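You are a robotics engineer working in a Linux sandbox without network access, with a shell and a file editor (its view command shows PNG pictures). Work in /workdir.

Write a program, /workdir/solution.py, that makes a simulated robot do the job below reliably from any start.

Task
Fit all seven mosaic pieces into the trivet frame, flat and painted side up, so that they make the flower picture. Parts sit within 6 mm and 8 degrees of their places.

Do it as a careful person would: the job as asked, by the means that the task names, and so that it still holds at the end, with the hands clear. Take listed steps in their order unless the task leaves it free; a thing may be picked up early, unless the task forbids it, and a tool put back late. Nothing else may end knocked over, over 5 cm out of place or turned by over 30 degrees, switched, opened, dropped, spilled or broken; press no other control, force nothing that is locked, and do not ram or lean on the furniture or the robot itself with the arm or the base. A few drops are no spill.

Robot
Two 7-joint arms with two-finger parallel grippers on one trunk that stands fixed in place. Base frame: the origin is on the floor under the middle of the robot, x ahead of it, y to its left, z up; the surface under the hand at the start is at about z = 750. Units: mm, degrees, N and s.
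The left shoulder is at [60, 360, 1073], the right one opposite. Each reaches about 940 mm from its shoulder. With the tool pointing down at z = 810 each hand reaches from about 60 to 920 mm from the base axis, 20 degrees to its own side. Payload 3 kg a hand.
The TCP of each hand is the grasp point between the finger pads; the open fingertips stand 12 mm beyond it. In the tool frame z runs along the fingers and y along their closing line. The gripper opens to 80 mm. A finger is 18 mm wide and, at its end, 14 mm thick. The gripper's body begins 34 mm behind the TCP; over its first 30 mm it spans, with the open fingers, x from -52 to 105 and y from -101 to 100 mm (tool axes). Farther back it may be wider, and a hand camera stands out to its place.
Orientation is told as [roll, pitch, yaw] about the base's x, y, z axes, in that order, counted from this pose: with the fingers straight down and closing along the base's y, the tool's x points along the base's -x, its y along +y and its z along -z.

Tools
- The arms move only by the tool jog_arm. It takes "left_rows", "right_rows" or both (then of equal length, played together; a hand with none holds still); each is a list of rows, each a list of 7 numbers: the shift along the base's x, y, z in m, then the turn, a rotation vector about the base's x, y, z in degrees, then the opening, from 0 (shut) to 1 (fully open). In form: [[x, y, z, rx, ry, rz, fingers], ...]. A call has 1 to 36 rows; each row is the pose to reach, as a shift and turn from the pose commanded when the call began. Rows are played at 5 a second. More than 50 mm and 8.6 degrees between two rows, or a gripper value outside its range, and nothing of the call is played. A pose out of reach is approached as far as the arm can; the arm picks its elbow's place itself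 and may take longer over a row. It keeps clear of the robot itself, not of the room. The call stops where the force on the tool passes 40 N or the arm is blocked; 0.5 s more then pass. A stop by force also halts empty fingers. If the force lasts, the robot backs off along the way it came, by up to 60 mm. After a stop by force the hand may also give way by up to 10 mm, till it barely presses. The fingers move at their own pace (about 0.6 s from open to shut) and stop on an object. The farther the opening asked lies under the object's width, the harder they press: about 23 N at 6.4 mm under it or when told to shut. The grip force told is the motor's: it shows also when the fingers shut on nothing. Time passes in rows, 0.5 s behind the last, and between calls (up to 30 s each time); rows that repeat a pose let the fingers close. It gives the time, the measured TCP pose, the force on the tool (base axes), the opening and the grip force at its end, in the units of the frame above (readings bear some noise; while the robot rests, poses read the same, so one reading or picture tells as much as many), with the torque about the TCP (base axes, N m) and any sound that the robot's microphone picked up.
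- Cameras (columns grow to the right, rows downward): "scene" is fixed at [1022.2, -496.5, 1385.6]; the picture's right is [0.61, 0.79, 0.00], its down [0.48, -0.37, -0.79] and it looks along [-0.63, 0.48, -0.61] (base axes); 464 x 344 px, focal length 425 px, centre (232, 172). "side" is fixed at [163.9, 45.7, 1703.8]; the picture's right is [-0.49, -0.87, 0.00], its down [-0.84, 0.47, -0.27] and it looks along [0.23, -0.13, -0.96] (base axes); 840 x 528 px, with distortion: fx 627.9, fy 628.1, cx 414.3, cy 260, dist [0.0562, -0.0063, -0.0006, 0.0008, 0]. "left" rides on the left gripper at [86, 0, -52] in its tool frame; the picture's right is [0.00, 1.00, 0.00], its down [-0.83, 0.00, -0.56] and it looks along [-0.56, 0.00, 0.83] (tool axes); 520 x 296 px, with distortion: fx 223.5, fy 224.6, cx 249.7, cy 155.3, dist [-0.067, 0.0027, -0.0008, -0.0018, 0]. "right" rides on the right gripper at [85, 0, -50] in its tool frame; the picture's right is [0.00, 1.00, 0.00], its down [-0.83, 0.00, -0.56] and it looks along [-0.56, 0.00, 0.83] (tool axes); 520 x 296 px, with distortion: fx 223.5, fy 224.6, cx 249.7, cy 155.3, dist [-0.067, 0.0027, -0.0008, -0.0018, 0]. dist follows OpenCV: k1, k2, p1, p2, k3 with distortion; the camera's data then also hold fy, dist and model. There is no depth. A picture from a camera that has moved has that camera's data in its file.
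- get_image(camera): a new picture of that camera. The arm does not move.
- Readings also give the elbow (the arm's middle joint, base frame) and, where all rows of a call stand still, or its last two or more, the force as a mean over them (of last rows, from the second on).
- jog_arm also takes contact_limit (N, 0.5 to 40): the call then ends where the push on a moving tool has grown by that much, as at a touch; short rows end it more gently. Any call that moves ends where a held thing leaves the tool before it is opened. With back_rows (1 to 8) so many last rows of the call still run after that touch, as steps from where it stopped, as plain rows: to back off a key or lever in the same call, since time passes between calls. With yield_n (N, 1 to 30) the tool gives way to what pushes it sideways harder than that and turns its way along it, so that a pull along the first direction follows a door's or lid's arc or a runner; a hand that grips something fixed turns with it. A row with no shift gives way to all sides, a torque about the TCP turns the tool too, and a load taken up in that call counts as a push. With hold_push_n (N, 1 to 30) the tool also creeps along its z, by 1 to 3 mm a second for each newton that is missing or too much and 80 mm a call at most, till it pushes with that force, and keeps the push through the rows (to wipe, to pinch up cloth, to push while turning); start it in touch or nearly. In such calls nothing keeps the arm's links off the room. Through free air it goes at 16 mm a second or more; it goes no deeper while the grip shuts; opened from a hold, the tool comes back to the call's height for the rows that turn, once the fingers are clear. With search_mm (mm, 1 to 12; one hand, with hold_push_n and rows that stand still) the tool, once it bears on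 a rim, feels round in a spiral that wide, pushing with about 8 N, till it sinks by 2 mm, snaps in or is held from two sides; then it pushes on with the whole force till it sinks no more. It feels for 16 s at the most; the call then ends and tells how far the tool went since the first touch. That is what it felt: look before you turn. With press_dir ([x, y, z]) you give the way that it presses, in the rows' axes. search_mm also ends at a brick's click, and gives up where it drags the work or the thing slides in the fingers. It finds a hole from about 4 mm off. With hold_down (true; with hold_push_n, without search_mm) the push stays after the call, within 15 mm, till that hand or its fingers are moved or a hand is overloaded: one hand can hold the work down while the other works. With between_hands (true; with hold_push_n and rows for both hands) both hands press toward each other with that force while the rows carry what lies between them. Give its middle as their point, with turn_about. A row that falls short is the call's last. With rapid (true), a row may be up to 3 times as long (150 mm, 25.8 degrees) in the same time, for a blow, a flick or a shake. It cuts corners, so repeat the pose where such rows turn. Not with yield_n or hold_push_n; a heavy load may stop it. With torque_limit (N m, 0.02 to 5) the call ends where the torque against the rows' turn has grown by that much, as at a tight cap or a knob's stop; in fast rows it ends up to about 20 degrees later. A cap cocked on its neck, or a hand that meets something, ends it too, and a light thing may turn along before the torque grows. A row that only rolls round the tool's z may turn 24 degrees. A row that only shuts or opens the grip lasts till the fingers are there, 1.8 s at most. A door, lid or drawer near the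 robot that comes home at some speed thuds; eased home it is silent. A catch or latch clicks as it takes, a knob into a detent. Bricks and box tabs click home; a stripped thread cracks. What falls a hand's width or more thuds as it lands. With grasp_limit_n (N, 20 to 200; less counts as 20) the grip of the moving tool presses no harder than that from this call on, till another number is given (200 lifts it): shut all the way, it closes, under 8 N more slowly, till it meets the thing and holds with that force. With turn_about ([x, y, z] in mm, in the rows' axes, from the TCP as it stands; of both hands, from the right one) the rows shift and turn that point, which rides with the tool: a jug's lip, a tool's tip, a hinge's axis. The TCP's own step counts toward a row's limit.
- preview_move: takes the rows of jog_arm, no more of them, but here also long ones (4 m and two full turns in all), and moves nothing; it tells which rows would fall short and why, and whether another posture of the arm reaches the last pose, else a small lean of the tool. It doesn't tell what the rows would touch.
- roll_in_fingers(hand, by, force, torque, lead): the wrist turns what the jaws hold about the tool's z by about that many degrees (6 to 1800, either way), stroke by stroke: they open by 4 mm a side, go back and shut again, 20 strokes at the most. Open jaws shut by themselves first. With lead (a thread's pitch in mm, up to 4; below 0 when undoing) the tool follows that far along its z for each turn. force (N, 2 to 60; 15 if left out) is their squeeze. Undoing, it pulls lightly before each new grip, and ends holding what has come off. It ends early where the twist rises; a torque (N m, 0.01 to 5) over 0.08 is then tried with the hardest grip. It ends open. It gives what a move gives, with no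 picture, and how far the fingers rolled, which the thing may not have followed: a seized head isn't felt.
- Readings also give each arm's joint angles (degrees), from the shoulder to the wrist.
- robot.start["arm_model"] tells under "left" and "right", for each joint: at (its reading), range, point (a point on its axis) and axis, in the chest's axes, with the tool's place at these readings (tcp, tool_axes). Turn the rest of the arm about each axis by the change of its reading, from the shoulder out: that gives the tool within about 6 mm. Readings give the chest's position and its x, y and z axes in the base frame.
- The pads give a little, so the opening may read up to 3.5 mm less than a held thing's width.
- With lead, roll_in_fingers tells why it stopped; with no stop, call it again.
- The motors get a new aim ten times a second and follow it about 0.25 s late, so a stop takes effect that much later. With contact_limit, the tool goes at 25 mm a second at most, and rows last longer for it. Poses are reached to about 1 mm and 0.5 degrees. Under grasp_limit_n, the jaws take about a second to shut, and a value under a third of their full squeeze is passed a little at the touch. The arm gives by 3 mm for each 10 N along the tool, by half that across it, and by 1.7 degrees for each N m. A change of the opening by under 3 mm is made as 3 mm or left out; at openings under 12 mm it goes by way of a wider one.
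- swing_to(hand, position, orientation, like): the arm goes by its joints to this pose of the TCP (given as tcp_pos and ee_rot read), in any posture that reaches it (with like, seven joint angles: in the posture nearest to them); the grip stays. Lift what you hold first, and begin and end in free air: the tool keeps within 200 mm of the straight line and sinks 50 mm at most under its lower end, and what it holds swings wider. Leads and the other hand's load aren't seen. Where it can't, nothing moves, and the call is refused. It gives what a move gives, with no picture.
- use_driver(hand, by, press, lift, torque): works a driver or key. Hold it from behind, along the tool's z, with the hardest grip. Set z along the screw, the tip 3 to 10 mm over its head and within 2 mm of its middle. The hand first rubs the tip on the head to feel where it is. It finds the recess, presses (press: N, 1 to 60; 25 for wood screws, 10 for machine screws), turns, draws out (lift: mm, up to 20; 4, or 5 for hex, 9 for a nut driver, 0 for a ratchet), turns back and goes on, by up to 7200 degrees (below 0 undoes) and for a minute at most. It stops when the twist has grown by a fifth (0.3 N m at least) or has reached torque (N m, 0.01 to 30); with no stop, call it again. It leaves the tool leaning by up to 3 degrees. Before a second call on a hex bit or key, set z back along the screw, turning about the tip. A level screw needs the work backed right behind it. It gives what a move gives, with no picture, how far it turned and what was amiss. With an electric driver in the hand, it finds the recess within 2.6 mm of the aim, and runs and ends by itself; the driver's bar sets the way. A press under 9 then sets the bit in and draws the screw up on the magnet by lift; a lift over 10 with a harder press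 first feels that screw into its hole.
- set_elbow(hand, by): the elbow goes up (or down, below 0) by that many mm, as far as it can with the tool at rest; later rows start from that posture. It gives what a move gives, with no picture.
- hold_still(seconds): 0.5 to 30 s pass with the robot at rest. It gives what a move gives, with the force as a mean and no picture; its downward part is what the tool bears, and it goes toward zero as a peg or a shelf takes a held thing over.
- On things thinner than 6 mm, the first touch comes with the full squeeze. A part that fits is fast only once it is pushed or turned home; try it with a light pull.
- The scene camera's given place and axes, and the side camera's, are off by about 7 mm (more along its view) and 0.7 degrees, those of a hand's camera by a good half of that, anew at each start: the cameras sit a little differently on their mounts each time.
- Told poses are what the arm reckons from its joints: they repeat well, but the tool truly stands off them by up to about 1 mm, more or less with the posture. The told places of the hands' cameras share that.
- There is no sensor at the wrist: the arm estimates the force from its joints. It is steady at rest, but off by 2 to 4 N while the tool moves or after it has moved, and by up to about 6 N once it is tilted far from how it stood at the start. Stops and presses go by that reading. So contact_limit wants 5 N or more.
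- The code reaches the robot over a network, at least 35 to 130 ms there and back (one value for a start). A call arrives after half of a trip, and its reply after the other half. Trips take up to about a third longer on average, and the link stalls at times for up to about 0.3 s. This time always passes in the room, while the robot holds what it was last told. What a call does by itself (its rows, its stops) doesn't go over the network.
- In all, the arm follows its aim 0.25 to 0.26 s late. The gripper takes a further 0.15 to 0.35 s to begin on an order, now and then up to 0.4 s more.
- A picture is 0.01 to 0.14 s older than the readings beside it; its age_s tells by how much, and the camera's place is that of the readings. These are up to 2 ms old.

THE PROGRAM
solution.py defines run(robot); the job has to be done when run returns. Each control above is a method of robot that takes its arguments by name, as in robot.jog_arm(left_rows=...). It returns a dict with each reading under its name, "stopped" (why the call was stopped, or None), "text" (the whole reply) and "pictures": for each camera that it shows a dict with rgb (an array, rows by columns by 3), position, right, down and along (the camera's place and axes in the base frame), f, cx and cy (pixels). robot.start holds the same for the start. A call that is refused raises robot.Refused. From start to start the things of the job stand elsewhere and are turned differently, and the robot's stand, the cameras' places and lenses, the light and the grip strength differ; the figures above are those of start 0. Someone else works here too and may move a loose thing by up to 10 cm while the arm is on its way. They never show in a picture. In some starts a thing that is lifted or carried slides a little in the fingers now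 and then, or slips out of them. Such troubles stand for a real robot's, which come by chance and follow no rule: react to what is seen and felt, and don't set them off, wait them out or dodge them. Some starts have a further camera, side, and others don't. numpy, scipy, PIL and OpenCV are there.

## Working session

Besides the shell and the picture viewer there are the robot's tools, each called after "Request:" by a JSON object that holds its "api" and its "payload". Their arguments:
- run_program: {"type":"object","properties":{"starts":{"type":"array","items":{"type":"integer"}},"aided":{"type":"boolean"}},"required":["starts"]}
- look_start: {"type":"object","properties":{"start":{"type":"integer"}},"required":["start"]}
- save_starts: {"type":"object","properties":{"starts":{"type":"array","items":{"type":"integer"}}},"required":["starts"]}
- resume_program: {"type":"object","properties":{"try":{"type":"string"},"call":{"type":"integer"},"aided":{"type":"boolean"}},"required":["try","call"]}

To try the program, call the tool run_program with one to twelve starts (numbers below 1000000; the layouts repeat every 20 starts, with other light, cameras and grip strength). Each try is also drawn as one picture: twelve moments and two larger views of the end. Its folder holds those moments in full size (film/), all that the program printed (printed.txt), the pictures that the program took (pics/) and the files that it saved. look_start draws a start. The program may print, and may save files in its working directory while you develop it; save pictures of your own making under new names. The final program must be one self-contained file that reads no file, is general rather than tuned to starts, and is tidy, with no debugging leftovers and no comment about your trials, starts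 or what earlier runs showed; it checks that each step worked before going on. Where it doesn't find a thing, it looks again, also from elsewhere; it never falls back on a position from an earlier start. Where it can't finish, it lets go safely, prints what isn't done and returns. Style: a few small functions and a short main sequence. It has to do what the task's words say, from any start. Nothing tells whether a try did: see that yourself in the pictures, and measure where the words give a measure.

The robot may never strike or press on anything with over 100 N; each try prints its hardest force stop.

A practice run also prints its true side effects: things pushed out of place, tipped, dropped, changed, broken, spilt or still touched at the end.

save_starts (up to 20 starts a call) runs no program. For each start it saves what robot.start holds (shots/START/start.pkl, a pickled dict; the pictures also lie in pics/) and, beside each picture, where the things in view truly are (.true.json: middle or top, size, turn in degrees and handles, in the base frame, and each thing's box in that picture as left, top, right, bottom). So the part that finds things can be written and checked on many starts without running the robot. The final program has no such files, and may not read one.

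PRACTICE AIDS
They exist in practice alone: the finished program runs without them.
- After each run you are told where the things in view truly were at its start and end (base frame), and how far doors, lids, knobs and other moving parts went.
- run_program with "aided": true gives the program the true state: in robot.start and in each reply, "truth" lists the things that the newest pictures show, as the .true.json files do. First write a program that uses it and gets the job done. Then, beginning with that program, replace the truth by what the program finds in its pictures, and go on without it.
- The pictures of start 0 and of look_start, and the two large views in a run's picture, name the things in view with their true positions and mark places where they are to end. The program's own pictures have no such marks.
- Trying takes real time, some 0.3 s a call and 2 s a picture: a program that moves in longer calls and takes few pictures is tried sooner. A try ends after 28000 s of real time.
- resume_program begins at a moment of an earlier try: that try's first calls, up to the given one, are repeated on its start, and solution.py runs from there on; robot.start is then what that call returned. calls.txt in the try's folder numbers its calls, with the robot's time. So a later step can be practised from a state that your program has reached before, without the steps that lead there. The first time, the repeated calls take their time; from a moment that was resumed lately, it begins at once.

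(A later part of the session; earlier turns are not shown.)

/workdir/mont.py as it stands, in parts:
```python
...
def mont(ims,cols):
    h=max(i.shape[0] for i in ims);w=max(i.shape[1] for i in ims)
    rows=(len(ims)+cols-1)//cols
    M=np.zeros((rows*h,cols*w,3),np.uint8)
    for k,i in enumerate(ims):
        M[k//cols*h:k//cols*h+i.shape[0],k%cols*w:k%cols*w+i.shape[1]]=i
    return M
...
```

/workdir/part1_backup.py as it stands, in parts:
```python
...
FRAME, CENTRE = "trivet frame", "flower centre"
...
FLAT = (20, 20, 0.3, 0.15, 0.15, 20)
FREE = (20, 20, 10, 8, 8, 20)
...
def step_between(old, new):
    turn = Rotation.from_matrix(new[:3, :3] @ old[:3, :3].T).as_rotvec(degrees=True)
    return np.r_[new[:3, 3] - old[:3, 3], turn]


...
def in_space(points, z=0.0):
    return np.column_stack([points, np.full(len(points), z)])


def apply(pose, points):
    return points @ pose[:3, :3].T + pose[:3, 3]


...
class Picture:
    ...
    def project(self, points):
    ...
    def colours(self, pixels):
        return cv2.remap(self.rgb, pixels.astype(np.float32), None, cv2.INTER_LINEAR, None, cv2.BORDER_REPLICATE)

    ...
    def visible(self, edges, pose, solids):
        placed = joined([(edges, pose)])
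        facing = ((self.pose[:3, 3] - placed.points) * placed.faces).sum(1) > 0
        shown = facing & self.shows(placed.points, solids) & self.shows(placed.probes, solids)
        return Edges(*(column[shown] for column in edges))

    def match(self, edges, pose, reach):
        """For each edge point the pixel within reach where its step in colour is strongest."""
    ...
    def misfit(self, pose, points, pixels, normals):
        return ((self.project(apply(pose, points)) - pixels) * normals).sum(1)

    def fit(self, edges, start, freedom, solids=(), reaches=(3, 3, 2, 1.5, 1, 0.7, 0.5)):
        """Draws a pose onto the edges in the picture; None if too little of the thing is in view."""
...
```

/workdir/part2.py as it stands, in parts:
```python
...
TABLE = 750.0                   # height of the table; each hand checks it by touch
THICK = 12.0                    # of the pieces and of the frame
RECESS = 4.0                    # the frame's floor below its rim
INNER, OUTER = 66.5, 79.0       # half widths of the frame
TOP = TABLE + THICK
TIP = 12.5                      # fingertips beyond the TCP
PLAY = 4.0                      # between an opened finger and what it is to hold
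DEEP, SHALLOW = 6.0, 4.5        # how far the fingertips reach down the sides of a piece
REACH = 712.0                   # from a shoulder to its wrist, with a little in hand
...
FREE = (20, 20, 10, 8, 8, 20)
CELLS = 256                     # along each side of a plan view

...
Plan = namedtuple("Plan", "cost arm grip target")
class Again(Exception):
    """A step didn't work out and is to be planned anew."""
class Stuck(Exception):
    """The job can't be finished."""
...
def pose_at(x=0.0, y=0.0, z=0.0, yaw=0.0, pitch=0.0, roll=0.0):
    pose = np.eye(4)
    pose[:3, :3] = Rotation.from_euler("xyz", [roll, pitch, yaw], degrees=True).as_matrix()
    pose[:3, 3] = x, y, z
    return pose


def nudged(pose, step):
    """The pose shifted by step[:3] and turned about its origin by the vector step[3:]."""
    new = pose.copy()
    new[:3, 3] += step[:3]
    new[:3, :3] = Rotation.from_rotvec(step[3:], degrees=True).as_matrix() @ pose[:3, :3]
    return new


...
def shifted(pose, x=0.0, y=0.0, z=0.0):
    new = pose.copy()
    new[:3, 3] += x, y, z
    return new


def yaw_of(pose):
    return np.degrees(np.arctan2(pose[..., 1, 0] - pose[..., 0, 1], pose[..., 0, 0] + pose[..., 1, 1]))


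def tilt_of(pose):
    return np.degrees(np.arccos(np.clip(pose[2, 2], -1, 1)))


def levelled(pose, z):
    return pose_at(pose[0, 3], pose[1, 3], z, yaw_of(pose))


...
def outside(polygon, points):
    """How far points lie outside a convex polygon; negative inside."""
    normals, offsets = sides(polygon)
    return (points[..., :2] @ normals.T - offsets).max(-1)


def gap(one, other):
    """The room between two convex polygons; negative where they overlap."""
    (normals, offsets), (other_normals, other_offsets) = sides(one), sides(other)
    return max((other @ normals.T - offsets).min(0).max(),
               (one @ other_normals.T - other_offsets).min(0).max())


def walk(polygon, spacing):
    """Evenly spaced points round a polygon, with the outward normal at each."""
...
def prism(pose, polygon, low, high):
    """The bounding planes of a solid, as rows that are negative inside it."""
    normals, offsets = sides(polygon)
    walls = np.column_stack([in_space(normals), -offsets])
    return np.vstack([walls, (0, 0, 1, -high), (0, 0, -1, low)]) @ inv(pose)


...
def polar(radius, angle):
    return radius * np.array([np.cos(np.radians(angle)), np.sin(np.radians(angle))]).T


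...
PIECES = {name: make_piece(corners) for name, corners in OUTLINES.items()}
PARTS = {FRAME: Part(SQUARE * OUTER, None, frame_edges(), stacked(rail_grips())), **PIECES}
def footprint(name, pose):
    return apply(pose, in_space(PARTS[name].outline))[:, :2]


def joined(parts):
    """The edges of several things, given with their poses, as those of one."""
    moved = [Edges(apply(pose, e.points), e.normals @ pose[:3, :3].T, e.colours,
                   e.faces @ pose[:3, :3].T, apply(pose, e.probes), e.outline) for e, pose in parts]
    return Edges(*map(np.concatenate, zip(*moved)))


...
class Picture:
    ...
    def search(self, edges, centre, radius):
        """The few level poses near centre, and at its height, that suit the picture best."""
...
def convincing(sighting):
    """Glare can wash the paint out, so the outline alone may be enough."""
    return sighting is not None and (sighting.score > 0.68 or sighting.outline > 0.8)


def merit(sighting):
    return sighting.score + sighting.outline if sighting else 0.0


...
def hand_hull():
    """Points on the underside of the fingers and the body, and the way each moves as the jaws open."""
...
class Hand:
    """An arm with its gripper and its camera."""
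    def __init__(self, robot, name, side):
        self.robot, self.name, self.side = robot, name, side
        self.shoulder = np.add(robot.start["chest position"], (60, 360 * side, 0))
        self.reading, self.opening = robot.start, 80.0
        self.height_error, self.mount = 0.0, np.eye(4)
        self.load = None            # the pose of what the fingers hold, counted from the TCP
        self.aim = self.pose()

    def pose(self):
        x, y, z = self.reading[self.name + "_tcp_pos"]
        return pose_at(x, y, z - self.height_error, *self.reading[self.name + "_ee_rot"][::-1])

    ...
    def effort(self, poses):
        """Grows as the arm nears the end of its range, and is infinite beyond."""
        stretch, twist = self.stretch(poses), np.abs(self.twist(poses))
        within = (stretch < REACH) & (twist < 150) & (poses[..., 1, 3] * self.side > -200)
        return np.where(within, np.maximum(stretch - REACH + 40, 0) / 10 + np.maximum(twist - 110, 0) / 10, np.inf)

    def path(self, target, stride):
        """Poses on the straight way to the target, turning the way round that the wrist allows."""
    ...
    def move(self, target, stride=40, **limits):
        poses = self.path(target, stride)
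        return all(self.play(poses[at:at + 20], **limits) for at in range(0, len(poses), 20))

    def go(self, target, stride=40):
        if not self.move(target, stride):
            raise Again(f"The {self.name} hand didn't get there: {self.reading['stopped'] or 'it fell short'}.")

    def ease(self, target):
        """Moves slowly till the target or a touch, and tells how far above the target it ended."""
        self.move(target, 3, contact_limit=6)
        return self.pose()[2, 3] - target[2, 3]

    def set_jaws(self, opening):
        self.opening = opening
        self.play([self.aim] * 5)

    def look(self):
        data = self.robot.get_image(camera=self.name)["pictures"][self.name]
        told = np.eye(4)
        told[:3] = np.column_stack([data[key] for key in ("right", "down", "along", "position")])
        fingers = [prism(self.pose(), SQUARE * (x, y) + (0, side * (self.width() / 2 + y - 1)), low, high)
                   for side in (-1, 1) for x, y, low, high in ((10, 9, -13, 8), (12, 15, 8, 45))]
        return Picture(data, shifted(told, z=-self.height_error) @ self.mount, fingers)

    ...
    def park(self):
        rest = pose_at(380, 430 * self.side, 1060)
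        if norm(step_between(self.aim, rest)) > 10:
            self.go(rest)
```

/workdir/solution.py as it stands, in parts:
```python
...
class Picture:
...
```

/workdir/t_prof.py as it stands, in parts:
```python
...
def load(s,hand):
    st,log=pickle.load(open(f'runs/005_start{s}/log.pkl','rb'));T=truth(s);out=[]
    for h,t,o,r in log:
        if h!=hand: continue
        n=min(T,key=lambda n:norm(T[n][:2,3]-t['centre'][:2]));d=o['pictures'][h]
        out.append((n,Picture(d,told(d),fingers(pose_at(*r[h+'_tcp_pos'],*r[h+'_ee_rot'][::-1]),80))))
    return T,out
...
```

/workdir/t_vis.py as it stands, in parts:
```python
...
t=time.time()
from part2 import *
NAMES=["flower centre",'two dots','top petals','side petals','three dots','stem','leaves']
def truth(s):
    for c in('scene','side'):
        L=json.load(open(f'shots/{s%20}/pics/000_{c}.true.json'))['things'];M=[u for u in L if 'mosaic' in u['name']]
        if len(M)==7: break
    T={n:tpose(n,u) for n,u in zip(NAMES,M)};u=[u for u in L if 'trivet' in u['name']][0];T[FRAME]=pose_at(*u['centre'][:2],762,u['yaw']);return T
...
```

```bash
cd /workdir && cat > /tmp/a.py <<'E'
import sys;sys.path.insert(0,'/workdir')
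from t_vis import *
np.set_printoptions(suppress=True,precision=2,linewidth=220)
A=pickle.load(open('cal_shots.pkl','rb'));ims=[]
for s,h,T,shots in A:
    for n,p in shots:
        if n!=FRAME: continue
        f=p.fit(PARTS[n].edges,T[n],FLAT);f2=p.fit(PARTS[n].edges,T[n],FREE)
        sh=p.visible(PARTS[n].edges,f.pose,[]);px,nm,found,span=p.match(sh,f.pose,3)
        e=p.misfit(f.pose,sh.points,px,nm)/(span/3);w=sh.normals@f.pose[:3,:3].T
        out=[]
        for d in((1,0),(0,1),(-1,0),(0,-1)):
            m=(w[:,:2]@d>.7)
            if m.sum()>5: out.append(f'{d}:{np.median(e[m&found]):5.2f}({(m&found).sum()}/{m.sum()})')
        print(s,h,round(f.score,2),step_between(T[n],f.pose),round(f2.score,2),step_between(T[n],f2.pose),*out)
        g=np.arange(-90,90,.4);X,Y=np.meshgrid(g,g);P=apply(f.pose,in_space(np.c_[X.ravel(),Y.ravel()]))
        im=p.colours(p.project(P).reshape(len(g),len(g),2)).clip(0,255).astype(np.uint8)[...,::-1].copy()
        for q in(-79,-66.5,66.5,79):
            k=int(round((q+90)/.4));im[k,100:350:8]=(0,255,0);im[100:350:8,k]=(0,255,0)
        ims.append(im)
cv2.imwrite('v/a.png',__import__('mont').mont(ims,4))
E
python /tmp/a.py
```

```text
16 left 0.99 [ 0.51  0.38  0.    0.1  -0.25  0.43] 0.99 [ 0.43  0.31 -0.07  0.25 -0.45  0.45] (1, 0):-0.08(81/81) (0, 1): 0.04(81/81) (-1, 0):-0.02(81/81) (0, -1): 0.06(80/80)
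16 left 0.85 [ 0.73 -0.78  0.11  0.18  0.05  0.5 ] 0.86 [ 0.76 -0.79  0.13  0.22  0.09  0.5 ] (1, 0):-0.07(81/81) (0, 1): 0.24(45/81) (-1, 0):-0.08(81/81) (0, -1): 0.10(80/80)
16 left 0.99 [ 0.36  0.31  0.27  0.03 -0.09  0.49] 0.99 [ 0.36  0.3   0.28  0.04 -0.09  0.49] (1, 0):-0.04(81/81) (0, 1): 0.00(81/81) (-1, 0): 0.00(79/81) (0, -1):-0.01(80/80)
16 left 1.0 [ 0.34 -0.37  0.23 -0.03  0.09  0.53] 1.0 [ 0.34 -0.35  0.23 -0.06  0.1   0.54] (1, 0):-0.01(80/81) (0, 1): 0.01(81/81) (-1, 0):-0.06(81/81) (0, -1): 0.00(80/80)
16 right 1.0 [-0.3  -1.21 -0.03  0.    0.01  0.04] 1.0 [-0.29 -1.21 -0.02  0.    0.02  0.04] (1, 0):-0.00(81/81) (0, 1): 0.01(81/81) (-1, 0): 0.02(81/81) (0, -1):-0.02(80/80)
16 right 0.94 [-0.19 -1.65  0.31  0.36 -0.12  0.15] 0.94 [-0.25 -1.65  0.34  0.43 -0.21  0.17] (1, 0):-0.07(81/81) (0, 1): 0.06(74/81) (-1, 0):-0.09(81/81) (0, -1): 0.11(80/80)
16 right 0.99 [-0.5  -1.36  0.3   0.02  0.18  0.12] 0.99 [-0.51 -1.37  0.33  0.03  0.21  0.13] (1, 0):-0.00(81/81) (0, 1):-0.02(81/81) (-1, 0): 0.00(79/81) (0, -1):-0.03(80/80)
16 right 0.99 [-0.18 -1.63  0.01 -0.06 -0.21  0.15] 0.99 [-0.18 -1.57  0.08 -0.18 -0.29  0.16] (1, 0): 0.01(79/81) (0, 1):-0.05(81/81) (-1, 0): 0.08(81/81) (0, -1):-0.03(80/80)
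4 left 1.0 [-0.09 -1.52  0.04 -0.06 -0.22 -0.47] 1.0 [-0.16 -1.47 -0.04 -0.16 -0.4  -0.48] (1, 0):-0.09(80/80) (0, 1): 0.05(81/81) (-1, 0):-0.01(81/81) (0, -1): 0.03(81/81)
4 left 0.89 [-0.76 -1.54  0.19  0.08 -0.08 -0.57] 0.89 [-0.8  -1.53  0.21  0.1  -0.16 -0.55] (1, 0):-0.07(80/80) (0, 1): 0.07(51/81) (-1, 0):-0.05(81/81) (0, -1): 0.06(81/81)
4 left 1.0 [-0.25 -1.21  0.25  0.1  -0.1  -0.49] 1.0 [-0.26 -1.24  0.27  0.15 -0.1  -0.49] (1, 0):-0.03(80/80) (0, 1):-0.02(81/81) (-1, 0): 0.01(80/81) (0, -1):-0.01(81/81)
4 left 1.0 [-0.57 -0.68  0.4  -0.16  0.08 -0.47] 1.0 [-0.58 -0.63  0.39 -0.26  0.09 -0.45] (1, 0):-0.00(79/80) (0, 1):-0.00(81/81) (-1, 0):-0.03(81/81) (0, -1):-0.01(81/81)
```

View /workdir/v/a.png

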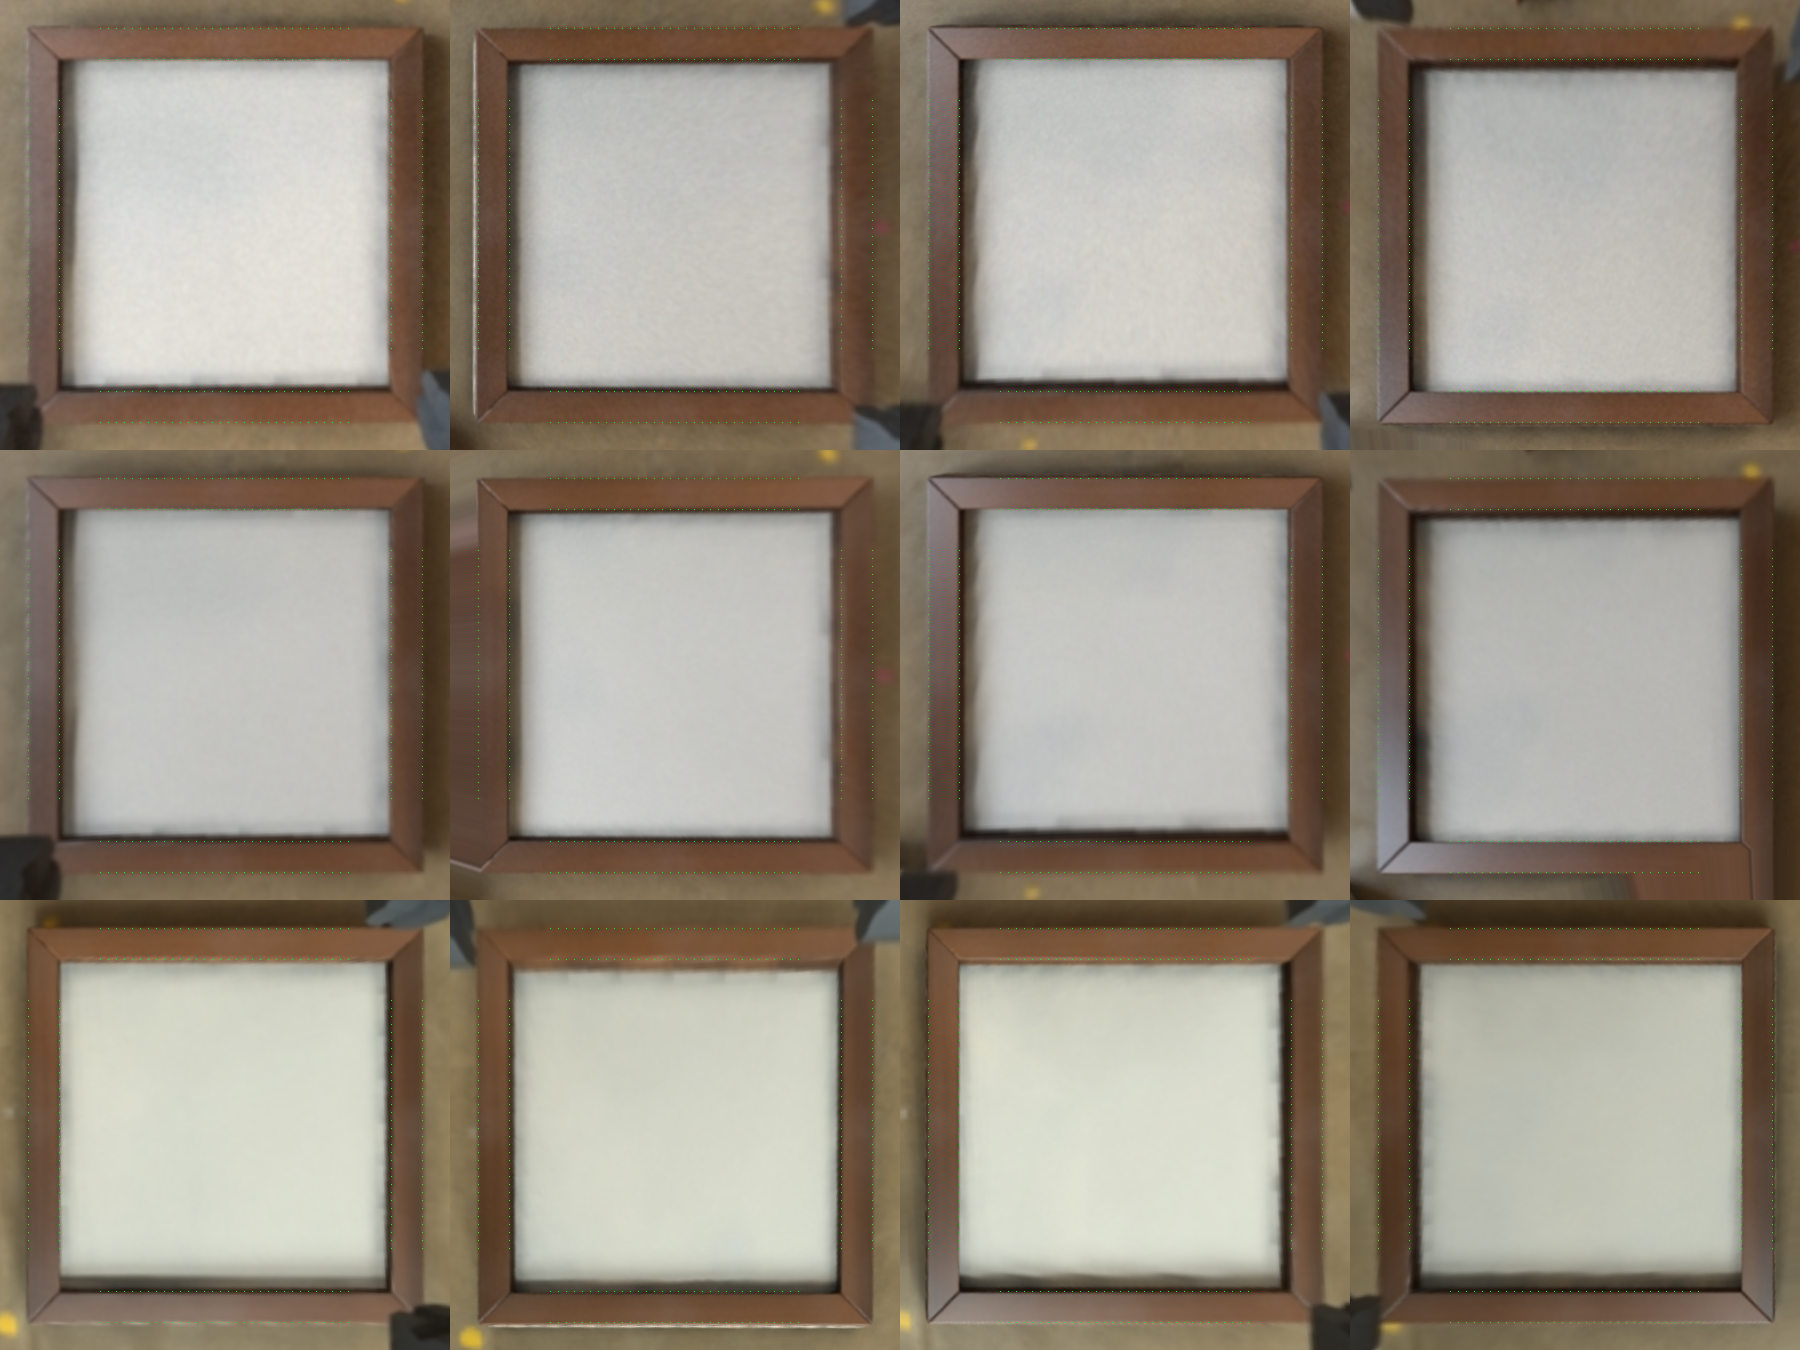

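```bash
cd /workdir && cat > part3.txt <<'E'


# ---------------------------------------------------------------------------- the bench

class Bench:
    """The two hands, and what is known of the things on the table."""

    def __init__(self, robot):
        self.hands = Hand(robot, "left", 1), Hand(robot, "right", -1)
        self.poses = {}             # of the frame and the loose pieces
        self.laid = {}              # of the pieces that sit in their places, counted from the frame
        self.zone = None            # the stretch of table on which the things lay at first
        self.doubts = {name: np.zeros((2, len(part.grips.costs))) for name, part in PARTS.items()}

    def call(self, hand):
        """Clears the other hand out of the way."""
        self.hands[hand is self.hands[0]].park()
        return hand

    def loose(self):
        return [name for name in PIECES if name not in self.laid]

    def things(self, but=None, **changed):
        poses = {**self.poses, **changed}
        if FRAME in poses:
            poses.update({name: poses[FRAME] @ seat for name, seat in self.laid.items()})
        return {name: pose for name, pose in poses.items() if name != but}

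    def place(self, name):
        return self.poses[FRAME] @ PIECES[name].home

    def edges(self, name):
        """A thing's edges. Those of the frame take in the pieces laid in it."""
        seats = self.laid if name == FRAME else {}
        return joined([(PARTS[part].edges, seat) for part, seat in {name: np.eye(4), **seats}.items()])

    def sight(self, picture, name, guess, freedom):
        solids = [prism(pose, PIECES[other].outline, -THICK, -1)
                  for other, pose in self.things(name, **{name: guess}).items() if other != FRAME]
        return picture.fit(self.edges(name), guess, freedom, solids)

    def spot(self, picture, name, guess, freedom=FREE):
        """The best sighting of a thing at or near the guess."""
        seen = self.sight(picture, name, guess, freedom)
        if not convincing(seen):
            guesses = picture.search(self.edges(name), guess[:3, 3], 30)
            seen = max((self.sight(picture, name, pose, freedom) for pose in guesses), key=merit)
        if not convincing(seen):
            raise Again(f"The {name} isn't seen where it was expected.")
        return seen

    def set_frame(self, pose):
        """Until a piece is laid, the picture is meant to face the robot."""
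        turn = 0 if self.laid else 90 * np.round((-90 - yaw_of(pose)) / 90)
        self.poses[FRAME] = levelled(pose, pose[2, 3]) @ pose_at(yaw=turn)

    def headroom(self, name, pose):
        """For each grip on a thing at that pose, how far the opened hand stays above all else."""
        grips, (points, spread) = PARTS[name].grips, hand_hull()
        points = points + spread * (grips.widths + 2 * PLAY)[:, None, None]
        tools = pose @ grips.poses
        points = points @ tools[:, :3, :3].transpose(0, 2, 1) + tools[:, None, :3, 3]
        room = points[..., 2] - TABLE
        for other, there in self.things(name).items():
            local = apply(inv(there), points)
            beyond = outside(PARTS[other].outline, local)
            height = local[..., 2] + RECESS * (other == FRAME) * (beyond < INNER - OUTER - 1.5)
            room = np.where(beyond < 1.5, np.minimum(room, height), room)
        return room.min(1)

    def efforts(self, name, pose):
        return np.array([hand.effort(pose @ PARTS[name].grips.poses) for hand in self.hands])

    def taking(self, name):
        """The cost of taking a thing, for each arm and grip."""
        pose = self.poses[name]
        blocked = np.where(self.headroom(name, pose) > 0.3, 0, np.inf)
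        return self.efforts(name, pose) + blocked + PARTS[name].grips.costs + self.doubts[name]

    def drops(self, name):
        """For each grip, how far above its place a piece has to be let go."""
        return np.maximum(0.7 - self.headroom(name, self.place(name)), 0)

    def laying(self, name):
        """The cost of laying a piece in its place, for each arm and grip."""
        drops = self.drops(name)
        return self.efforts(name, self.place(name)) + np.where(drops < 7.5, 4 * drops, np.inf)

    def free_spots(self, name, kept_clear=()):
        """Poses on the table at which a piece has room for fingers all round."""
        grid = np.mgrid[tuple(slice(low, high, 20) for low, high in zip(self.zone.min(0), self.zone.max(0)))]
        taken = [*kept_clear, *(footprint(other, pose) for other, pose in self.things(name).items())]
        for yaw in range(0, 360, 30):
            rims = grid.reshape(2, -1).T[:, None] + walk(footprint(name, pose_at(yaw=yaw)), 6)[0]
            free = outside(self.zone, rims).max(1) < 3
            for polygon in taken:
                free &= outside(polygon, rims).min(1) > 22
            yield from (pose_at(x, y, TOP, yaw) for x, y in grid.reshape(2, -1).T[free])


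def cheapest(costs, target=None):
    arm, grip = np.unravel_index(costs.argmin(), costs.shape)
    return Plan(costs[arm, grip], arm, grip, target)


def plan_aside(bench, name, onward, kept_clear=()):
    """The best way to move a piece to a free spot, given the costs of each grip from there on."""
    taking, plans = bench.taking(name), [Plan(np.inf, 0, 0, None)]
    for spot in bench.free_spots(name, kept_clear):
        efforts = bench.efforts(name, spot)
        way = norm(spot[:3, 3] - bench.poses[name][:3, 3]) + norm(spot[:3, 3] - bench.poses[FRAME][:3, 3])
        plans.append(cheapest(taking + efforts + (efforts + onward).min() + way / 100 + 12, spot))
    return min(plans, key=lambda plan: plan.cost)


def plan_piece(bench, name):
    """Straight into its place if one hand can do that well, else by way of a spot on the table."""
    laying = bench.laying(name)
    onward = laying + PARTS[name].grips.costs + bench.doubts[name]
    direct = cheapest(bench.taking(name) + laying)
    if direct.cost < onward.min() + 12:
        return direct
    return min(direct, plan_aside(bench, name, onward), key=lambda plan: plan.cost)


def in_the_way(bench, region, room, but=None):
    """The loose pieces within that room of a region, nearest first."""
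    gaps = {name: gap(region, footprint(name, pose)) for name, pose in bench.poses.items()
            if name not in (FRAME, but)}
    return [name for name in sorted(gaps, key=gaps.get) if gaps[name] < room]


def hull(polygons):
    points = np.vstack(polygons)
    return points[ConvexHull(points).vertices]


def plan_frame(bench):
    """A pose close by at which all places in the frame are in reach, and the table swept on the way."""
    frame, options = bench.poses[FRAME], []
    for distance, angle in product((0, 15, 25, 35, 45), range(105, 256, 15)):
        pose = shifted(frame, *polar(distance, angle))
        tools = np.array([shifted(pose @ PIECES[name].home, z=TIP - DEEP) for name in bench.loose()])
        stretch = np.minimum(*(hand.stretch(tools) for hand in bench.hands)).max()
        swept = hull([footprint(FRAME, frame), footprint(FRAME, pose)])
        bother = (distance > 0) * (3 + distance / 10 + 8 * len(in_the_way(bench, swept, 8)))
        options.append((max(stretch - REACH + 4, 0) + bother, pose, swept))
    return min(options, key=lambda option: option[0])[1:]


# ---------------------------------------------------------------------------- finding the things

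def viewpoints(hand, turn):
    """Points on this hand's side of the table, each with a pose from which to look at it."""
    for x, y, yaw in OUTLOOKS[turn % len(OUTLOOKS)]:
        point = np.array([x, y * hand.side, TOP])
        pose = hand.view(point, 290, yaw * hand.side)
        if pose is not None:
            yield point, pose


def sightings(bench, hand, turn, level=0.0):
    """All that looks like the frame or a loose piece in one round of pictures, with its name."""
    for point, pose in viewpoints(bench.call(hand), turn):
        hand.go(pose)
        picture = hand.look()
        for name in [FRAME, *bench.loose()]:
            for guess in picture.search(bench.edges(name), point + (0, 0, level * (name != FRAME)), 240):
                seen = bench.sight(picture, name, guess, FLAT if name == FRAME else FREE)
                if convincing(seen):
                    yield name, settled(seen, picture)


def settled(seen, picture):
    """From afar heights are vague: what seems to lie about flat on the table is taken to do so."""
    here, eye = seen.pose[:3, 3], picture.pose[:3, 3]
    if abs(here[2] - TOP) > 5 or tilt_of(seen.pose) > 8:
        return seen
    return seen._replace(pose=pose_at(*eye + (here - eye) * (eye[2] - TOP) / (eye[2] - here[2]), yaw_of(seen.pose)))


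def survey(bench):
    """Looks over the table till all things are found, and gives each spot to the likeliest."""
    found = []
    for turn in range(2 * len(OUTLOOKS)):
        bench.poses = {}
        for hand in bench.hands:
            found += sightings(bench, hand, turn, THICK * (turn % 2))
        for name, seen in sorted(found, key=lambda pair: (pair[0] != FRAME, -merit(pair[1]))):
            others = [pose[:3, 3] for pose in bench.things(FRAME).values()]
            if name not in bench.poses and all(norm(seen.pose[:3, 3] - other) > 22 for other in others):
                bench.poses[name] = seen.pose
        if FRAME not in bench.poses and turn >= len(OUTLOOKS) - 1:
            bench.laid = {}
        missing = [name for name in [FRAME, *bench.loose()] if name not in bench.poses]
        if not missing:
            break
    if FRAME in missing or set(bench.loose()[:1]) & set(missing):
        raise Stuck("Not found: " + ", ".join(missing) + ".")
    bench.set_frame(bench.poses[FRAME])
    if bench.zone is None:
        bench.zone = hull([footprint(name, pose) for name, pose in bench.poses.items()])


def sample_piece(bench, hand):
    """A piece that this hand sees clearly and reaches with ease."""
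    for turn in range(len(OUTLOOKS)):
        found = [(merit(seen) - hand.effort(pose_at(*seen.pose[:3, 3])) / 10, name, seen.pose)
                 for name, seen in sightings(bench, hand, turn) if name != FRAME]
        worth, name, pose = max(found, key=lambda option: option[0], default=(0, None, None))
        if worth > 1.4:
            return name, levelled(pose, TOP)
    raise Stuck(f"The {hand.name} hand finds no piece within its reach.")


def calibrate(bench, hand):
    """Feels the height of a piece, then finds from all round it how the camera truly sits."""
    name, pose = sample_piece(bench, hand)
    touch = pose_at(*pose[:2, 3], TOP + TIP)
    hand.opening = 0
    hand.go(shifted(touch, z=40))
    if hand.ease(shifted(touch, z=-8)) < 3:
        raise Again(f"The {name} wasn't felt where it was seen.")
    height_error = hand.pose()[2, 3] - touch[2, 3]
    hand.go(shifted(touch, z=40))
    hand.opening, shots = 80, []
    for distance, yaw in ((230, -20), (140, 30), (140, -40), (140, -110)):
        view = hand.view(pose[:3, 3], distance, yaw * hand.side)
        if view is not None:
            hand.go(view)
            picture = hand.look()
            shots.append((picture, picture.pose, bench.spot(picture, name, pose)))

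    def misfits(values):
        lying = nudged(pose, np.r_[values[6:8], height_error, 0, 0, values[8]])
        errors = [values[:6] / (10, 10, 20, 1, 1, 1)]
        for picture, told, seen in shots:
            picture.pose = told @ nudged(np.eye(4), values[:6])
            errors.append(picture.misfit(lying, seen.points, seen.pixels, seen.normals))
        return np.concatenate(errors)

    result = least_squares(misfits, np.zeros(9))
    if len(shots) < 3 or result.fun.std() > 0.7:
        raise Again(f"The {hand.name} camera's pictures of the {name} don't agree.")
    hand.height_error, hand.mount = height_error, nudged(np.eye(4), result.x[:6])
    hand.aim, hand.calibrated = shifted(hand.aim, z=-height_error), True


# ---------------------------------------------------------------------------- moving the things

def grasp(bench, name, plan):
    """Looks at the thing from close by, then shuts the fingers on it. Returns the hand."""
    hand, grips = bench.call(bench.hands[plan.arm]), PARTS[name].grips
    grip, width = grips.poses[plan.grip], grips.widths[plan.grip]
    bench.attempt = name, plan
    hand.opening = width + 2 * PLAY
    hand.go(shifted(bench.poses[name] @ grip, z=40))
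    bench.poses[name] = bench.spot(hand.look(), name, bench.poses[name], FLAT if name == FRAME else FREE).pose
    if bench.taking(name)[plan.arm, plan.grip] == np.inf:
        raise Again(f"The {name} can't be taken as planned.")
    tool = bench.poses[name] @ grip
    hand.go(shifted(tool, z=12), 15)
    if hand.ease(tool) > 1.2:
        raise Again(f"The fingers met something beside the {name}.")
    hand.set_jaws(0)
    if not width - 5 < hand.width() < width + 1.5:
        raise Again(f"The fingers didn't get a proper hold of the {name}.")
    hand.load = inv(hand.pose()) @ bench.poses[name]
    return hand


def carry(bench, hand, name, target):
    """Takes the held piece, just clear of everything, to above the target."""
    height = max(TOP + THICK - RECESS, *(pose[2, 3] + 50 * np.sin(np.radians(tilt_of(pose)))
                                         for pose in bench.things(name).values())) + THICK + 8
    hand.go(shifted(hand.aim, z=max(height - bench.poses[name][2, 3], 0)), 12)
    hand.go(levelled(target, height) @ inv(hand.load), 25)


def check_load(bench, hand, name):
    """Sees how the piece sits in the fingers by now, and returns the picture."""
    picture = hand.look()
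    bench.poses[name] = bench.spot(picture, name, hand.pose() @ hand.load).pose
    hand.load = inv(hand.pose()) @ bench.poses[name]
    return picture


def release(hand):
    hand.set_jaws(min(hand.width() + 2 * PLAY + 1, 80))
    hand.load = None
    hand.go(shifted(hand.aim, z=45), 15)


def set_down(bench, hand, name, spot):
    carry(bench, hand, name, spot)
    check_load(bench, hand, name)
    if hand.ease(shifted(spot, z=-1) @ inv(hand.load)) > 4:
        raise Again(f"The {name} came down on something.")
    release(hand)
    bench.poses[name] = bench.spot(hand.look(), name, spot).pose


def entry(bench, name):
    """The pose near its place at which a piece keeps farthest from the walls and its neighbours."""
    def room(pose):
        outline = footprint(name, pose)
        gaps = [gap(outline, footprint(other, seat)) for other, seat in bench.laid.items()]
        return min(2.2, INNER - np.abs(outline).max(), *gaps) - 0.1 * norm(step_between(home, pose))
    home, steps = PIECES[name].home, np.arange(-1.5, 1.6, 0.25)
    options = (nudged(home, np.array([x, y, 0, 0, 0, yaw])) for x, y, yaw in product(steps, steps, (-1, 0, 1)))
    return bench.poses[FRAME] @ max(options, key=room)


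def lay(bench, hand, name, drop):
    """Lowers the held piece into its place, eases it toward the walls and lets go."""
    for _ in range(3):
        carry(bench, hand, name, bench.place(name))
        picture = check_load(bench, hand, name)
        bench.set_frame(bench.spot(picture, FRAME, bench.poses[FRAME], FLAT).pose)
        way_in, unheld = entry(bench, name), inv(hand.load)
        hand.go(shifted(way_in, z=THICK + 3) @ unheld, 5)
        if hand.ease(shifted(way_in, z=drop or 1.5) @ unheld) < 1.5:
            break
        bench.poses[name] = hand.pose() @ hand.load
    else:
        raise Again(f"The {name} doesn't go in.")
    if not drop:
        snug = bench.poses[FRAME] @ shifted(PIECES[name].home, *0.01 * PIECES[name].home[:2, 3])
        hand.ease(shifted(snug, z=1.5) @ unheld)
        hand.ease(shifted(snug, z=-0.7) @ unheld)
    release(hand)
    bench.poses[name] = bench.place(name)


def seated(name, pose):
    """Whether a piece at this pose, counted from the frame, lies flat in its place."""
    error = step_between(PIECES[name].home, pose)
    return norm(error[:2]) < 3 and abs(error[2]) < 1.5 and norm(error[3:5]) < 2.5 and abs(error[5]) < 4


def inspect(bench, hand):
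    """Looks at the frame from above, and notes which pieces sit in their places."""
    frame = bench.poses[FRAME]
    views = (other.view(frame[:3, 3], 175, yaw * other.side) for yaw in (0, -40, 40) for other in [hand])
    view = next((view for view in views if view is not None), None)
    hand.opening = 80
    hand.go(view)
    picture = hand.look()
    bench.set_frame(bench.spot(picture, FRAME, frame, FLAT).pose)
    for name, pose in bench.things(FRAME).items():
        if outside(footprint(FRAME, frame), pose[:3, 3]) < 0:
            bench.laid.pop(name, None)
            bench.poses[name] = bench.spot(picture, name, pose).pose
            seat = inv(bench.poses[FRAME]) @ bench.poses[name]
            if seated(name, seat):
                bench.laid[name] = levelled(seat, THICK - RECESS)
                del bench.poses[name]


def move_aside(bench, name, kept_clear):
    plan = plan_aside(bench, name, 0, [kept_clear])
    if plan.cost == np.inf:
        raise Stuck(f"The {name} is in the way and can't be moved.")
    set_down(bench, grasp(bench, name, plan), name, plan.target)


def draw_frame_near(bench):
    """Slides the frame a little closer, should some place in it be out of reach."""
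    target, swept = plan_frame(bench)
    if np.allclose(target, bench.poses[FRAME]):
        return
    for name in in_the_way(bench, swept, 8):
        move_aside(bench, name, swept)
    plan = cheapest(bench.taking(FRAME) + bench.efforts(FRAME, target))
    if plan.cost < np.inf:
        hand = grasp(bench, FRAME, plan)
        hand.go(shifted(hand.aim, *(target - bench.poses[FRAME])[:2, 3]), 5)
        release(hand)
        bench.poses[FRAME] = target
        inspect(bench, hand)


def advance(bench, name):
    """Brings a piece into its place, or one move nearer to it."""
    if name not in bench.poses:
        raise Again(f"The {name} has yet to be found.")
    place = footprint(name, bench.place(name))
    plan, strays = plan_piece(bench, name), in_the_way(bench, place, 4, name)
    if plan.cost == np.inf:
        strays += in_the_way(bench, footprint(name, bench.poses[name]), 22, name)
        strays += in_the_way(bench, place, 22, name)
    if strays:
        move_aside(bench, strays[0], footprint(name, bench.poses[name]))
    elif plan.cost == np.inf:
        raise Stuck(f"Neither hand can bring the {name} to its place.")
    elif plan.target is not None:
        set_down(bench, grasp(bench, name, plan), name, plan.target)
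    else:
        hand = grasp(bench, name, plan)
        lay(bench, hand, name, bench.drops(name)[plan.grip])
        inspect(bench, hand)


def let_go(bench):
    """Sets down what a hand still holds, and lifts both clear."""
    for hand in bench.hands:
        if hand.load is not None and hand.width() > 5:
            hand.ease(shifted(hand.aim, z=TOP - 2 - (hand.aim @ hand.load)[2, 3]))
        if hand.aim[2, 3] < TOP + 70:
            hand.set_jaws(min(hand.width() + 2 * PLAY + 1, 80))
            hand.move(shifted(hand.aim, z=60), 15)
        hand.load, hand.opening = None, 80


def assemble(bench):
    for hand in bench.hands:
        if not hand.calibrated:
            calibrate(bench, hand)
    survey(bench)
    draw_frame_near(bench)
    for _ in range(4 * len(PIECES)):
        if bench.loose():
            advance(bench, bench.loose()[0])


def run(robot):
    bench = Bench(robot)
    for _ in range(12):
        try:
            assemble(bench)
            break
        except Again as trouble:
            print(trouble)
        except (Stuck, robot.Refused) as trouble:
            print(trouble)
            break
        finally:
            let_go(bench)
    for hand in bench.hands:
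        hand.park()
    print("Not laid: " + ", ".join(bench.loose()) + "." if bench.loose() else "The mosaic is complete.")
E
python - <<'E'
s=open('/workdir/part2.py').read()
s=s.replace('''CELLS = 256 ''','''# Rounds of looks over the left half of the table, as x, y and yaw; the right half mirrors them.
OUTLOOKS = [[(520, 200, 0), (740, 200, 0)], [(620, 20, -50), (620, 360, -50)],
            [(470, 60, -20), (790, 60, -20), (620, 300, -90)]]
CELLS = 256 ''')
s=s.replace("self.height_error, self.mount = 0.0, np.eye(4)","self.height_error, self.mount, self.calibrated = 0.0, np.eye(4), False")
open('/workdir/main.py','w').write(s+open('/workdir/part3.txt').read())
E
sed -i 's/^from part2 import \*/from main import */' t_vis.py
cat > t_plan.py <<'E'
from t_vis import *
import types
np.set_printoptions(suppress=True,precision=1,linewidth=220)
def mock(s):
    st=pickle.load(open(f'shots/{s}/start.pkl','rb'));b=Bench(types.SimpleNamespace(start=st));b.poses=truth(s);b.set_frame(b.poses[FRAME])
    b.zone=hull([footprint(n,p) for n,p in b.poses.items()]);return b
def show(b,n,p):
    g=PARTS[n].grips;G=g.poses[p.grip]
    return f"{n[:9]}:{'LR'[p.arm]} c{p.cost:.0f} p{tilt_of(G):.0f}"+(f" ->{p.target[:2,3].round()}" if p.target is not None else f" d{b.drops(n)[p.grip]:.1f}")
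if __name__=='__main__':
  for s in range(20):
    t=time.time();b=mock(s);out=[]
    tg,sw=plan_frame(b)
    if not np.allclose(tg,b.poses[FRAME]):
        for n in in_the_way(b,sw,8):
            p=plan_aside(b,n,0,[sw]);out.append('ASIDE '+show(b,n,p));b.poses[n]=p.target
        p=cheapest(b.taking(FRAME)+b.efforts(FRAME,tg));out.append(f'DRAG {(tg-b.poses[FRAME])[:2,3]} c{p.cost:.0f}');b.poses[FRAME]=tg
    for k in range(20):
        if not b.loose():break
        n=b.loose()[0];p=plan_piece(b,n);out.append(show(b,n,p))
        if p.cost==np.inf: break
        if p.target is not None: b.poses[n]=p.target
        else: b.laid[n]=PIECES[n].home;del b.poses[n]
    print(s,round(time.time()-t),' | '.join(out))
E
python t_plan.py
```

```text
0 2 two dots:R c2 p0 d0.0 | three dot:R c1 p0 d0.0 | side peta:L c1 p0 d0.0 | leaves:L c0 p0 d0.0 | top petal:L c4 p0 d0.0 | stem:R c8 p0 d0.0 | flower ce:L c28 p0 d5.2
1 4 two dots:L c3 p0 d0.0 | three dot:L c2 p0 d0.0 | side peta:L c20 p0 ->[644. 110.] | side peta:R c4 p0 d0.0 | leaves:R c2 p0 d0.0 | top petal:L c8 p0 d0.0 | stem:R c9 p0 d0.0 | flower ce:R c28 p0 d5.2
2 3 two dots:R c22 p0 ->[ 593. -119.] | two dots:L c2 p0 d0.0 | three dot:L c0 p0 d0.0 | side peta:L c2 p0 d0.0 | leaves:L c0 p0 d0.0 | top petal:L c6 p0 d0.0 | stem:R c11 p0 d0.0 | flower ce:L c31 p0 d5.2
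3 3 two dots:L c7 p0 d0.0 | three dot:L c0 p0 d0.0 | side peta:L c1 p0 d0.0 | leaves:L c2 p0 d0.0 | top petal:L c4 p0 d0.0 | stem:R c24 p0 ->[695.  45.] | stem:L c8 p0 d0.0 | flower ce:L c28 p0 d5.2
4 3 two dots:R c2 p0 d0.0 | three dot:L c0 p0 d0.0 | side peta:L c1 p0 d0.0 | leaves:L c0 p0 d0.0 | top petal:L c19 p0 ->[597. 190.] | top petal:L c4 p0 d0.0 | stem:L c8 p0 d0.0 | flower ce:R c28 p0 d5.2
5 3 DRAG [-3.9 14.5] c0 | two dots:R c19 p0 ->[683. -38.] | two dots:L c6 p0 d0.0 | three dot:L c1 p0 d0.0 | side peta:L c3 p0 d0.0 | leaves:L c2 p0 d0.0 | top petal:L c11 p0 d0.0 | stem:R c12 p0 d0.0 | flower ce:L c28 p0 d5.2
6 3 two dots:L c4 p0 d0.0 | three dot:L c0 p0 d0.0 | side peta:L c2 p0 d0.0 | leaves:L c0 p0 d0.0 | top petal:L c5 p0 d0.0 | stem:R c24 p0 ->[ 712. -186.] | stem:R c8 p0 d0.0 | flower ce:R c28 p0 d5.2
7 4 ASIDE flower ce:L c18 p0 ->[668. -71.] | DRAG [-39.   22.5] c0 | two dots:R c43 p0 ->[ 748. -111.] | two dots:L c28 p15 d0.0 | three dot:L c0 p0 d0.0 | side peta:L c6 p0 d0.0 | leaves:R c26 p15 d0.0 | top petal:L c8 p0 d0.0 | stem:R c14 p0 d0.0 | flower ce:L c28 p0 d5.2
8 3 two dots:L c4 p0 d0.0 | three dot:L c2 p0 d0.0 | side peta:L c2 p0 d0.0 | leaves:L c2 p0 d0.0 | top petal:L c4 p0 d0.0 | stem:R c8 p0 d0.0 | flower ce:L c28 p0 d5.2
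9 2 DRAG [-43.5 -11.6] c0 | two dots:R c13 p0 d0.0 | three dot:R c2 p0 d0.0 | side peta:R c7 p0 d0.0 | leaves:R c1 p0 d0.0 | top petal:R c53 p15 d5.2 | stem:R c13 p0 d0.0 | flower ce:R c29 p0 d5.2
10 3 DRAG [-24.7  24.7] c0 | two dots:L c2 p0 d0.0 | three dot:L c0 p0 d0.0 | side peta:L c6 p0 d0.0 | leaves:R c1 p0 d0.0 | top petal:L c8 p0 d0.0 | stem:R c8 p0 d0.0 | flower ce:L c28 p0 d5.2
11 3 two dots:R c5 p0 d0.0 | three dot:R c1 p0 d0.0 | side peta:R c1 p0 d0.0 | leaves:R c0 p0 d0.0 | top petal:L c9 p0 d0.0 | stem:R c9 p0 d0.0 | flower ce:L c28 p0 d5.2
12 3 two dots:R c2 p0 d0.0 | three dot:L c0 p0 d0.0 | side peta:L c1 p0 d0.0 | leaves:R c0 p0 d0.0 | top petal:L c5 p0 d0.0 | stem:R c14 p0 d0.0 | flower ce:R c28 p0 d5.2
13 2 two dots:L c8 p0 d0.0 | three dot:L c0 p0 d0.0 | side peta:L c1 p0 d0.0 | leaves:L c0 p0 d0.0 | top petal:L c8 p0 d0.0 | stem:L c11 p0 d0.0 | flower ce:R c28 p0 d5.2
14 3 DRAG [-15.   0.] c0 | two dots:R c14 p0 d0.0 | three dot:L c1 p0 d0.0 | side peta:L c7 p0 d0.0 | leaves:R c1 p0 d0.0 | top petal:R c8 p0 d0.0 | stem:R c25 p0 ->[ 759. -201.] | stem:R c8 p0 d0.0 | flower ce:R c28 p0 d5.2
15 5 ASIDE top petal:R c19 p0 ->[ 776. -128.] | DRAG [-39.   22.5] c0 | two dots:L c8 p0 d0.0 | three dot:L c0 p0 d0.0 | side peta:L c4 p0 d0.0 | leaves:R c41 p15 ->[696. -28.] | leaves:L c0 p0 d0.0 | top petal:R c23 p0 ->[696. -28.] | top petal:L c8 p0 d0.0 | stem:R c16 p0 d0.0 | flower ce:R c46 p0 ->[696. -48.] | flower ce:L c28 p0 d5.2
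16 2 two dots:L c5 p0 d0.0 | three dot:L c0 p0 d0.0 | side peta:L c1 p0 d0.0 | leaves:L c0 p0 d0.0 | top petal:L c4 p0 d0.0 | stem:R c8 p0 d0.0 | flower ce:R c28 p0 d5.2
17 2 two dots:L c3 p0 d0.0 | three dot:L c0 p0 d0.0 | side peta:L c1 p0 d0.0 | leaves:L c0 p0 d0.0 | top petal:L c8 p0 d0.0 | stem:R c8 p0 d0.0 | flower ce:R c28 p0 d5.2
18 2 two dots:L c2 p0 d0.0 | three dot:L c0 p0 d0.0 | side peta:L c1 p0 d0.0 | leaves:L c5 p0 d0.0 | top petal:L c4 p0 d0.0 | stem:R c12 p0 d0.0 | flower ce:L c30 p0 d5.2
19 2 two dots:R c2 p0 d0.0 | three dot:L c0 p0 d0.0 | side peta:L c1 p0 d0.0 | leaves:R c0 p0 d0.0 | top petal:L c4 p0 d0.0 | stem:R c14 p0 d0.0 | flower ce:R c28 p0 d5.2
```

```bash
cd /workdir && cat > debug.txt <<'E'


# ======== debug
import pickle, time
np.set_printoptions(suppress=True, precision=1, linewidth=200)
LOG = []; CALLS = [0]
def _wrap(fn, before=None, after=None):
    def w(*a, **k):
        if before: before(*a, **k)
        r = fn(*a, **k)
        if after: after(r, *a, **k)
        return r
    return w
def _p(pose): return f"({pose[0,3]:.1f},{pose[1,3]:.1f},{pose[2,3]:.1f} yaw {yaw_of(pose):.1f} tilt {tilt_of(pose):.1f})"
def _look(r, h):
    CALLS[0] += 1; LOG.append(dict(hand=h.name, pic=Picture(r.lens, r.pose.copy(), r.fingers), tool=h.pose(), spots=[])); LOG[-1]['pic'].rgb = None
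Hand.look = _wrap(Hand.look, None, _look)
def _play(r, h, poses, **k):
    CALLS[0] += 1
    if h.reading['stopped'] or not r: print(f"    [{CALLS[0]}] stop:", str(h.reading['stopped'])[:110], step_between(poses[-1], h.pose()), h.reading[h.name + '_contact_force'], 'w', h.width())
Hand.play = _wrap(Hand.play, None, _play)
Hand.ease = _wrap(Hand.ease, None, lambda r, h, t: print(f"    [{CALLS[0]}] ease", step_between(t, h.pose()), 'F', h.reading[h.name + '_contact_force'], 'w', h.width()))
_spot = Bench.spot
def _spot2(b, pic, name, guess, *a):
    rec = dict(name=name, guess=guess, poses=dict(b.poses), laid=dict(b.laid), seen=None); LOG[-1]['spots'].append(rec)
    r = rec['seen'] = _spot(b, pic, name, guess, *a)
    print(f"    pic{len(LOG)-1} {name:13} {r.score:.2f}/{r.outline:.2f} n{len(r.points)}", step_between(guess, r.pose), _p(r.pose))
    return r
Bench.spot = _spot2
def _grasp(b, name, plan):
    g = PARTS[name].grips
    print(f"[{CALLS[0]}] t={b.hands[plan.arm].reading['clock']} GRASP {name} {b.hands[plan.arm].name} cost {plan.cost:.1f} w {g.widths[plan.grip]:.1f} grip", _p(g.poses[plan.grip]), 'to', 'place' if plan.target is None else _p(plan.target))
grasp = _wrap(grasp, _grasp, lambda h, *a: print('    width', h.width(), h.reading[h.name + '_gripper_force'], 'yaw', round(yaw_of(h.aim))))
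entry = _wrap(entry, None, lambda r, b, n: print('    entry', step_between(PIECES[n].home, inv(b.poses[FRAME]) @ r)))
survey = _wrap(survey, None, lambda r, b: print(f'[{CALLS[0]}] SURVEY', *[f"\n    {n} {_p(p)}" for n, p in b.poses.items()], list(b.laid)))
calibrate = _wrap(calibrate, None, lambda r, b, h: print('CALIB', h.name, round(h.height_error, 2), step_between(np.eye(4), h.mount).round(2).tolist()))
inspect = _wrap(inspect, None, lambda r, b, *a: print('    LAID', *[f"{n[:5]}{step_between(PIECES[n].home, s)[[0, 1, 5]]}" for n, s in b.laid.items()]))
_run = run
def run(robot):
    t = time.time()
    try: _run(robot)
    finally:
        pickle.dump([{**d, 'pic': vars(d['pic']), 'spots': [{**s, 'seen': s['seen'] and tuple(s['seen'])} for s in d['spots']]} for d in LOG], open('log.pkl', 'wb'))
        print('real', round(time.time() - t), 'pictures', len(LOG))
E
cat main.py debug.txt > solution.py
```

```text
(no output)
```

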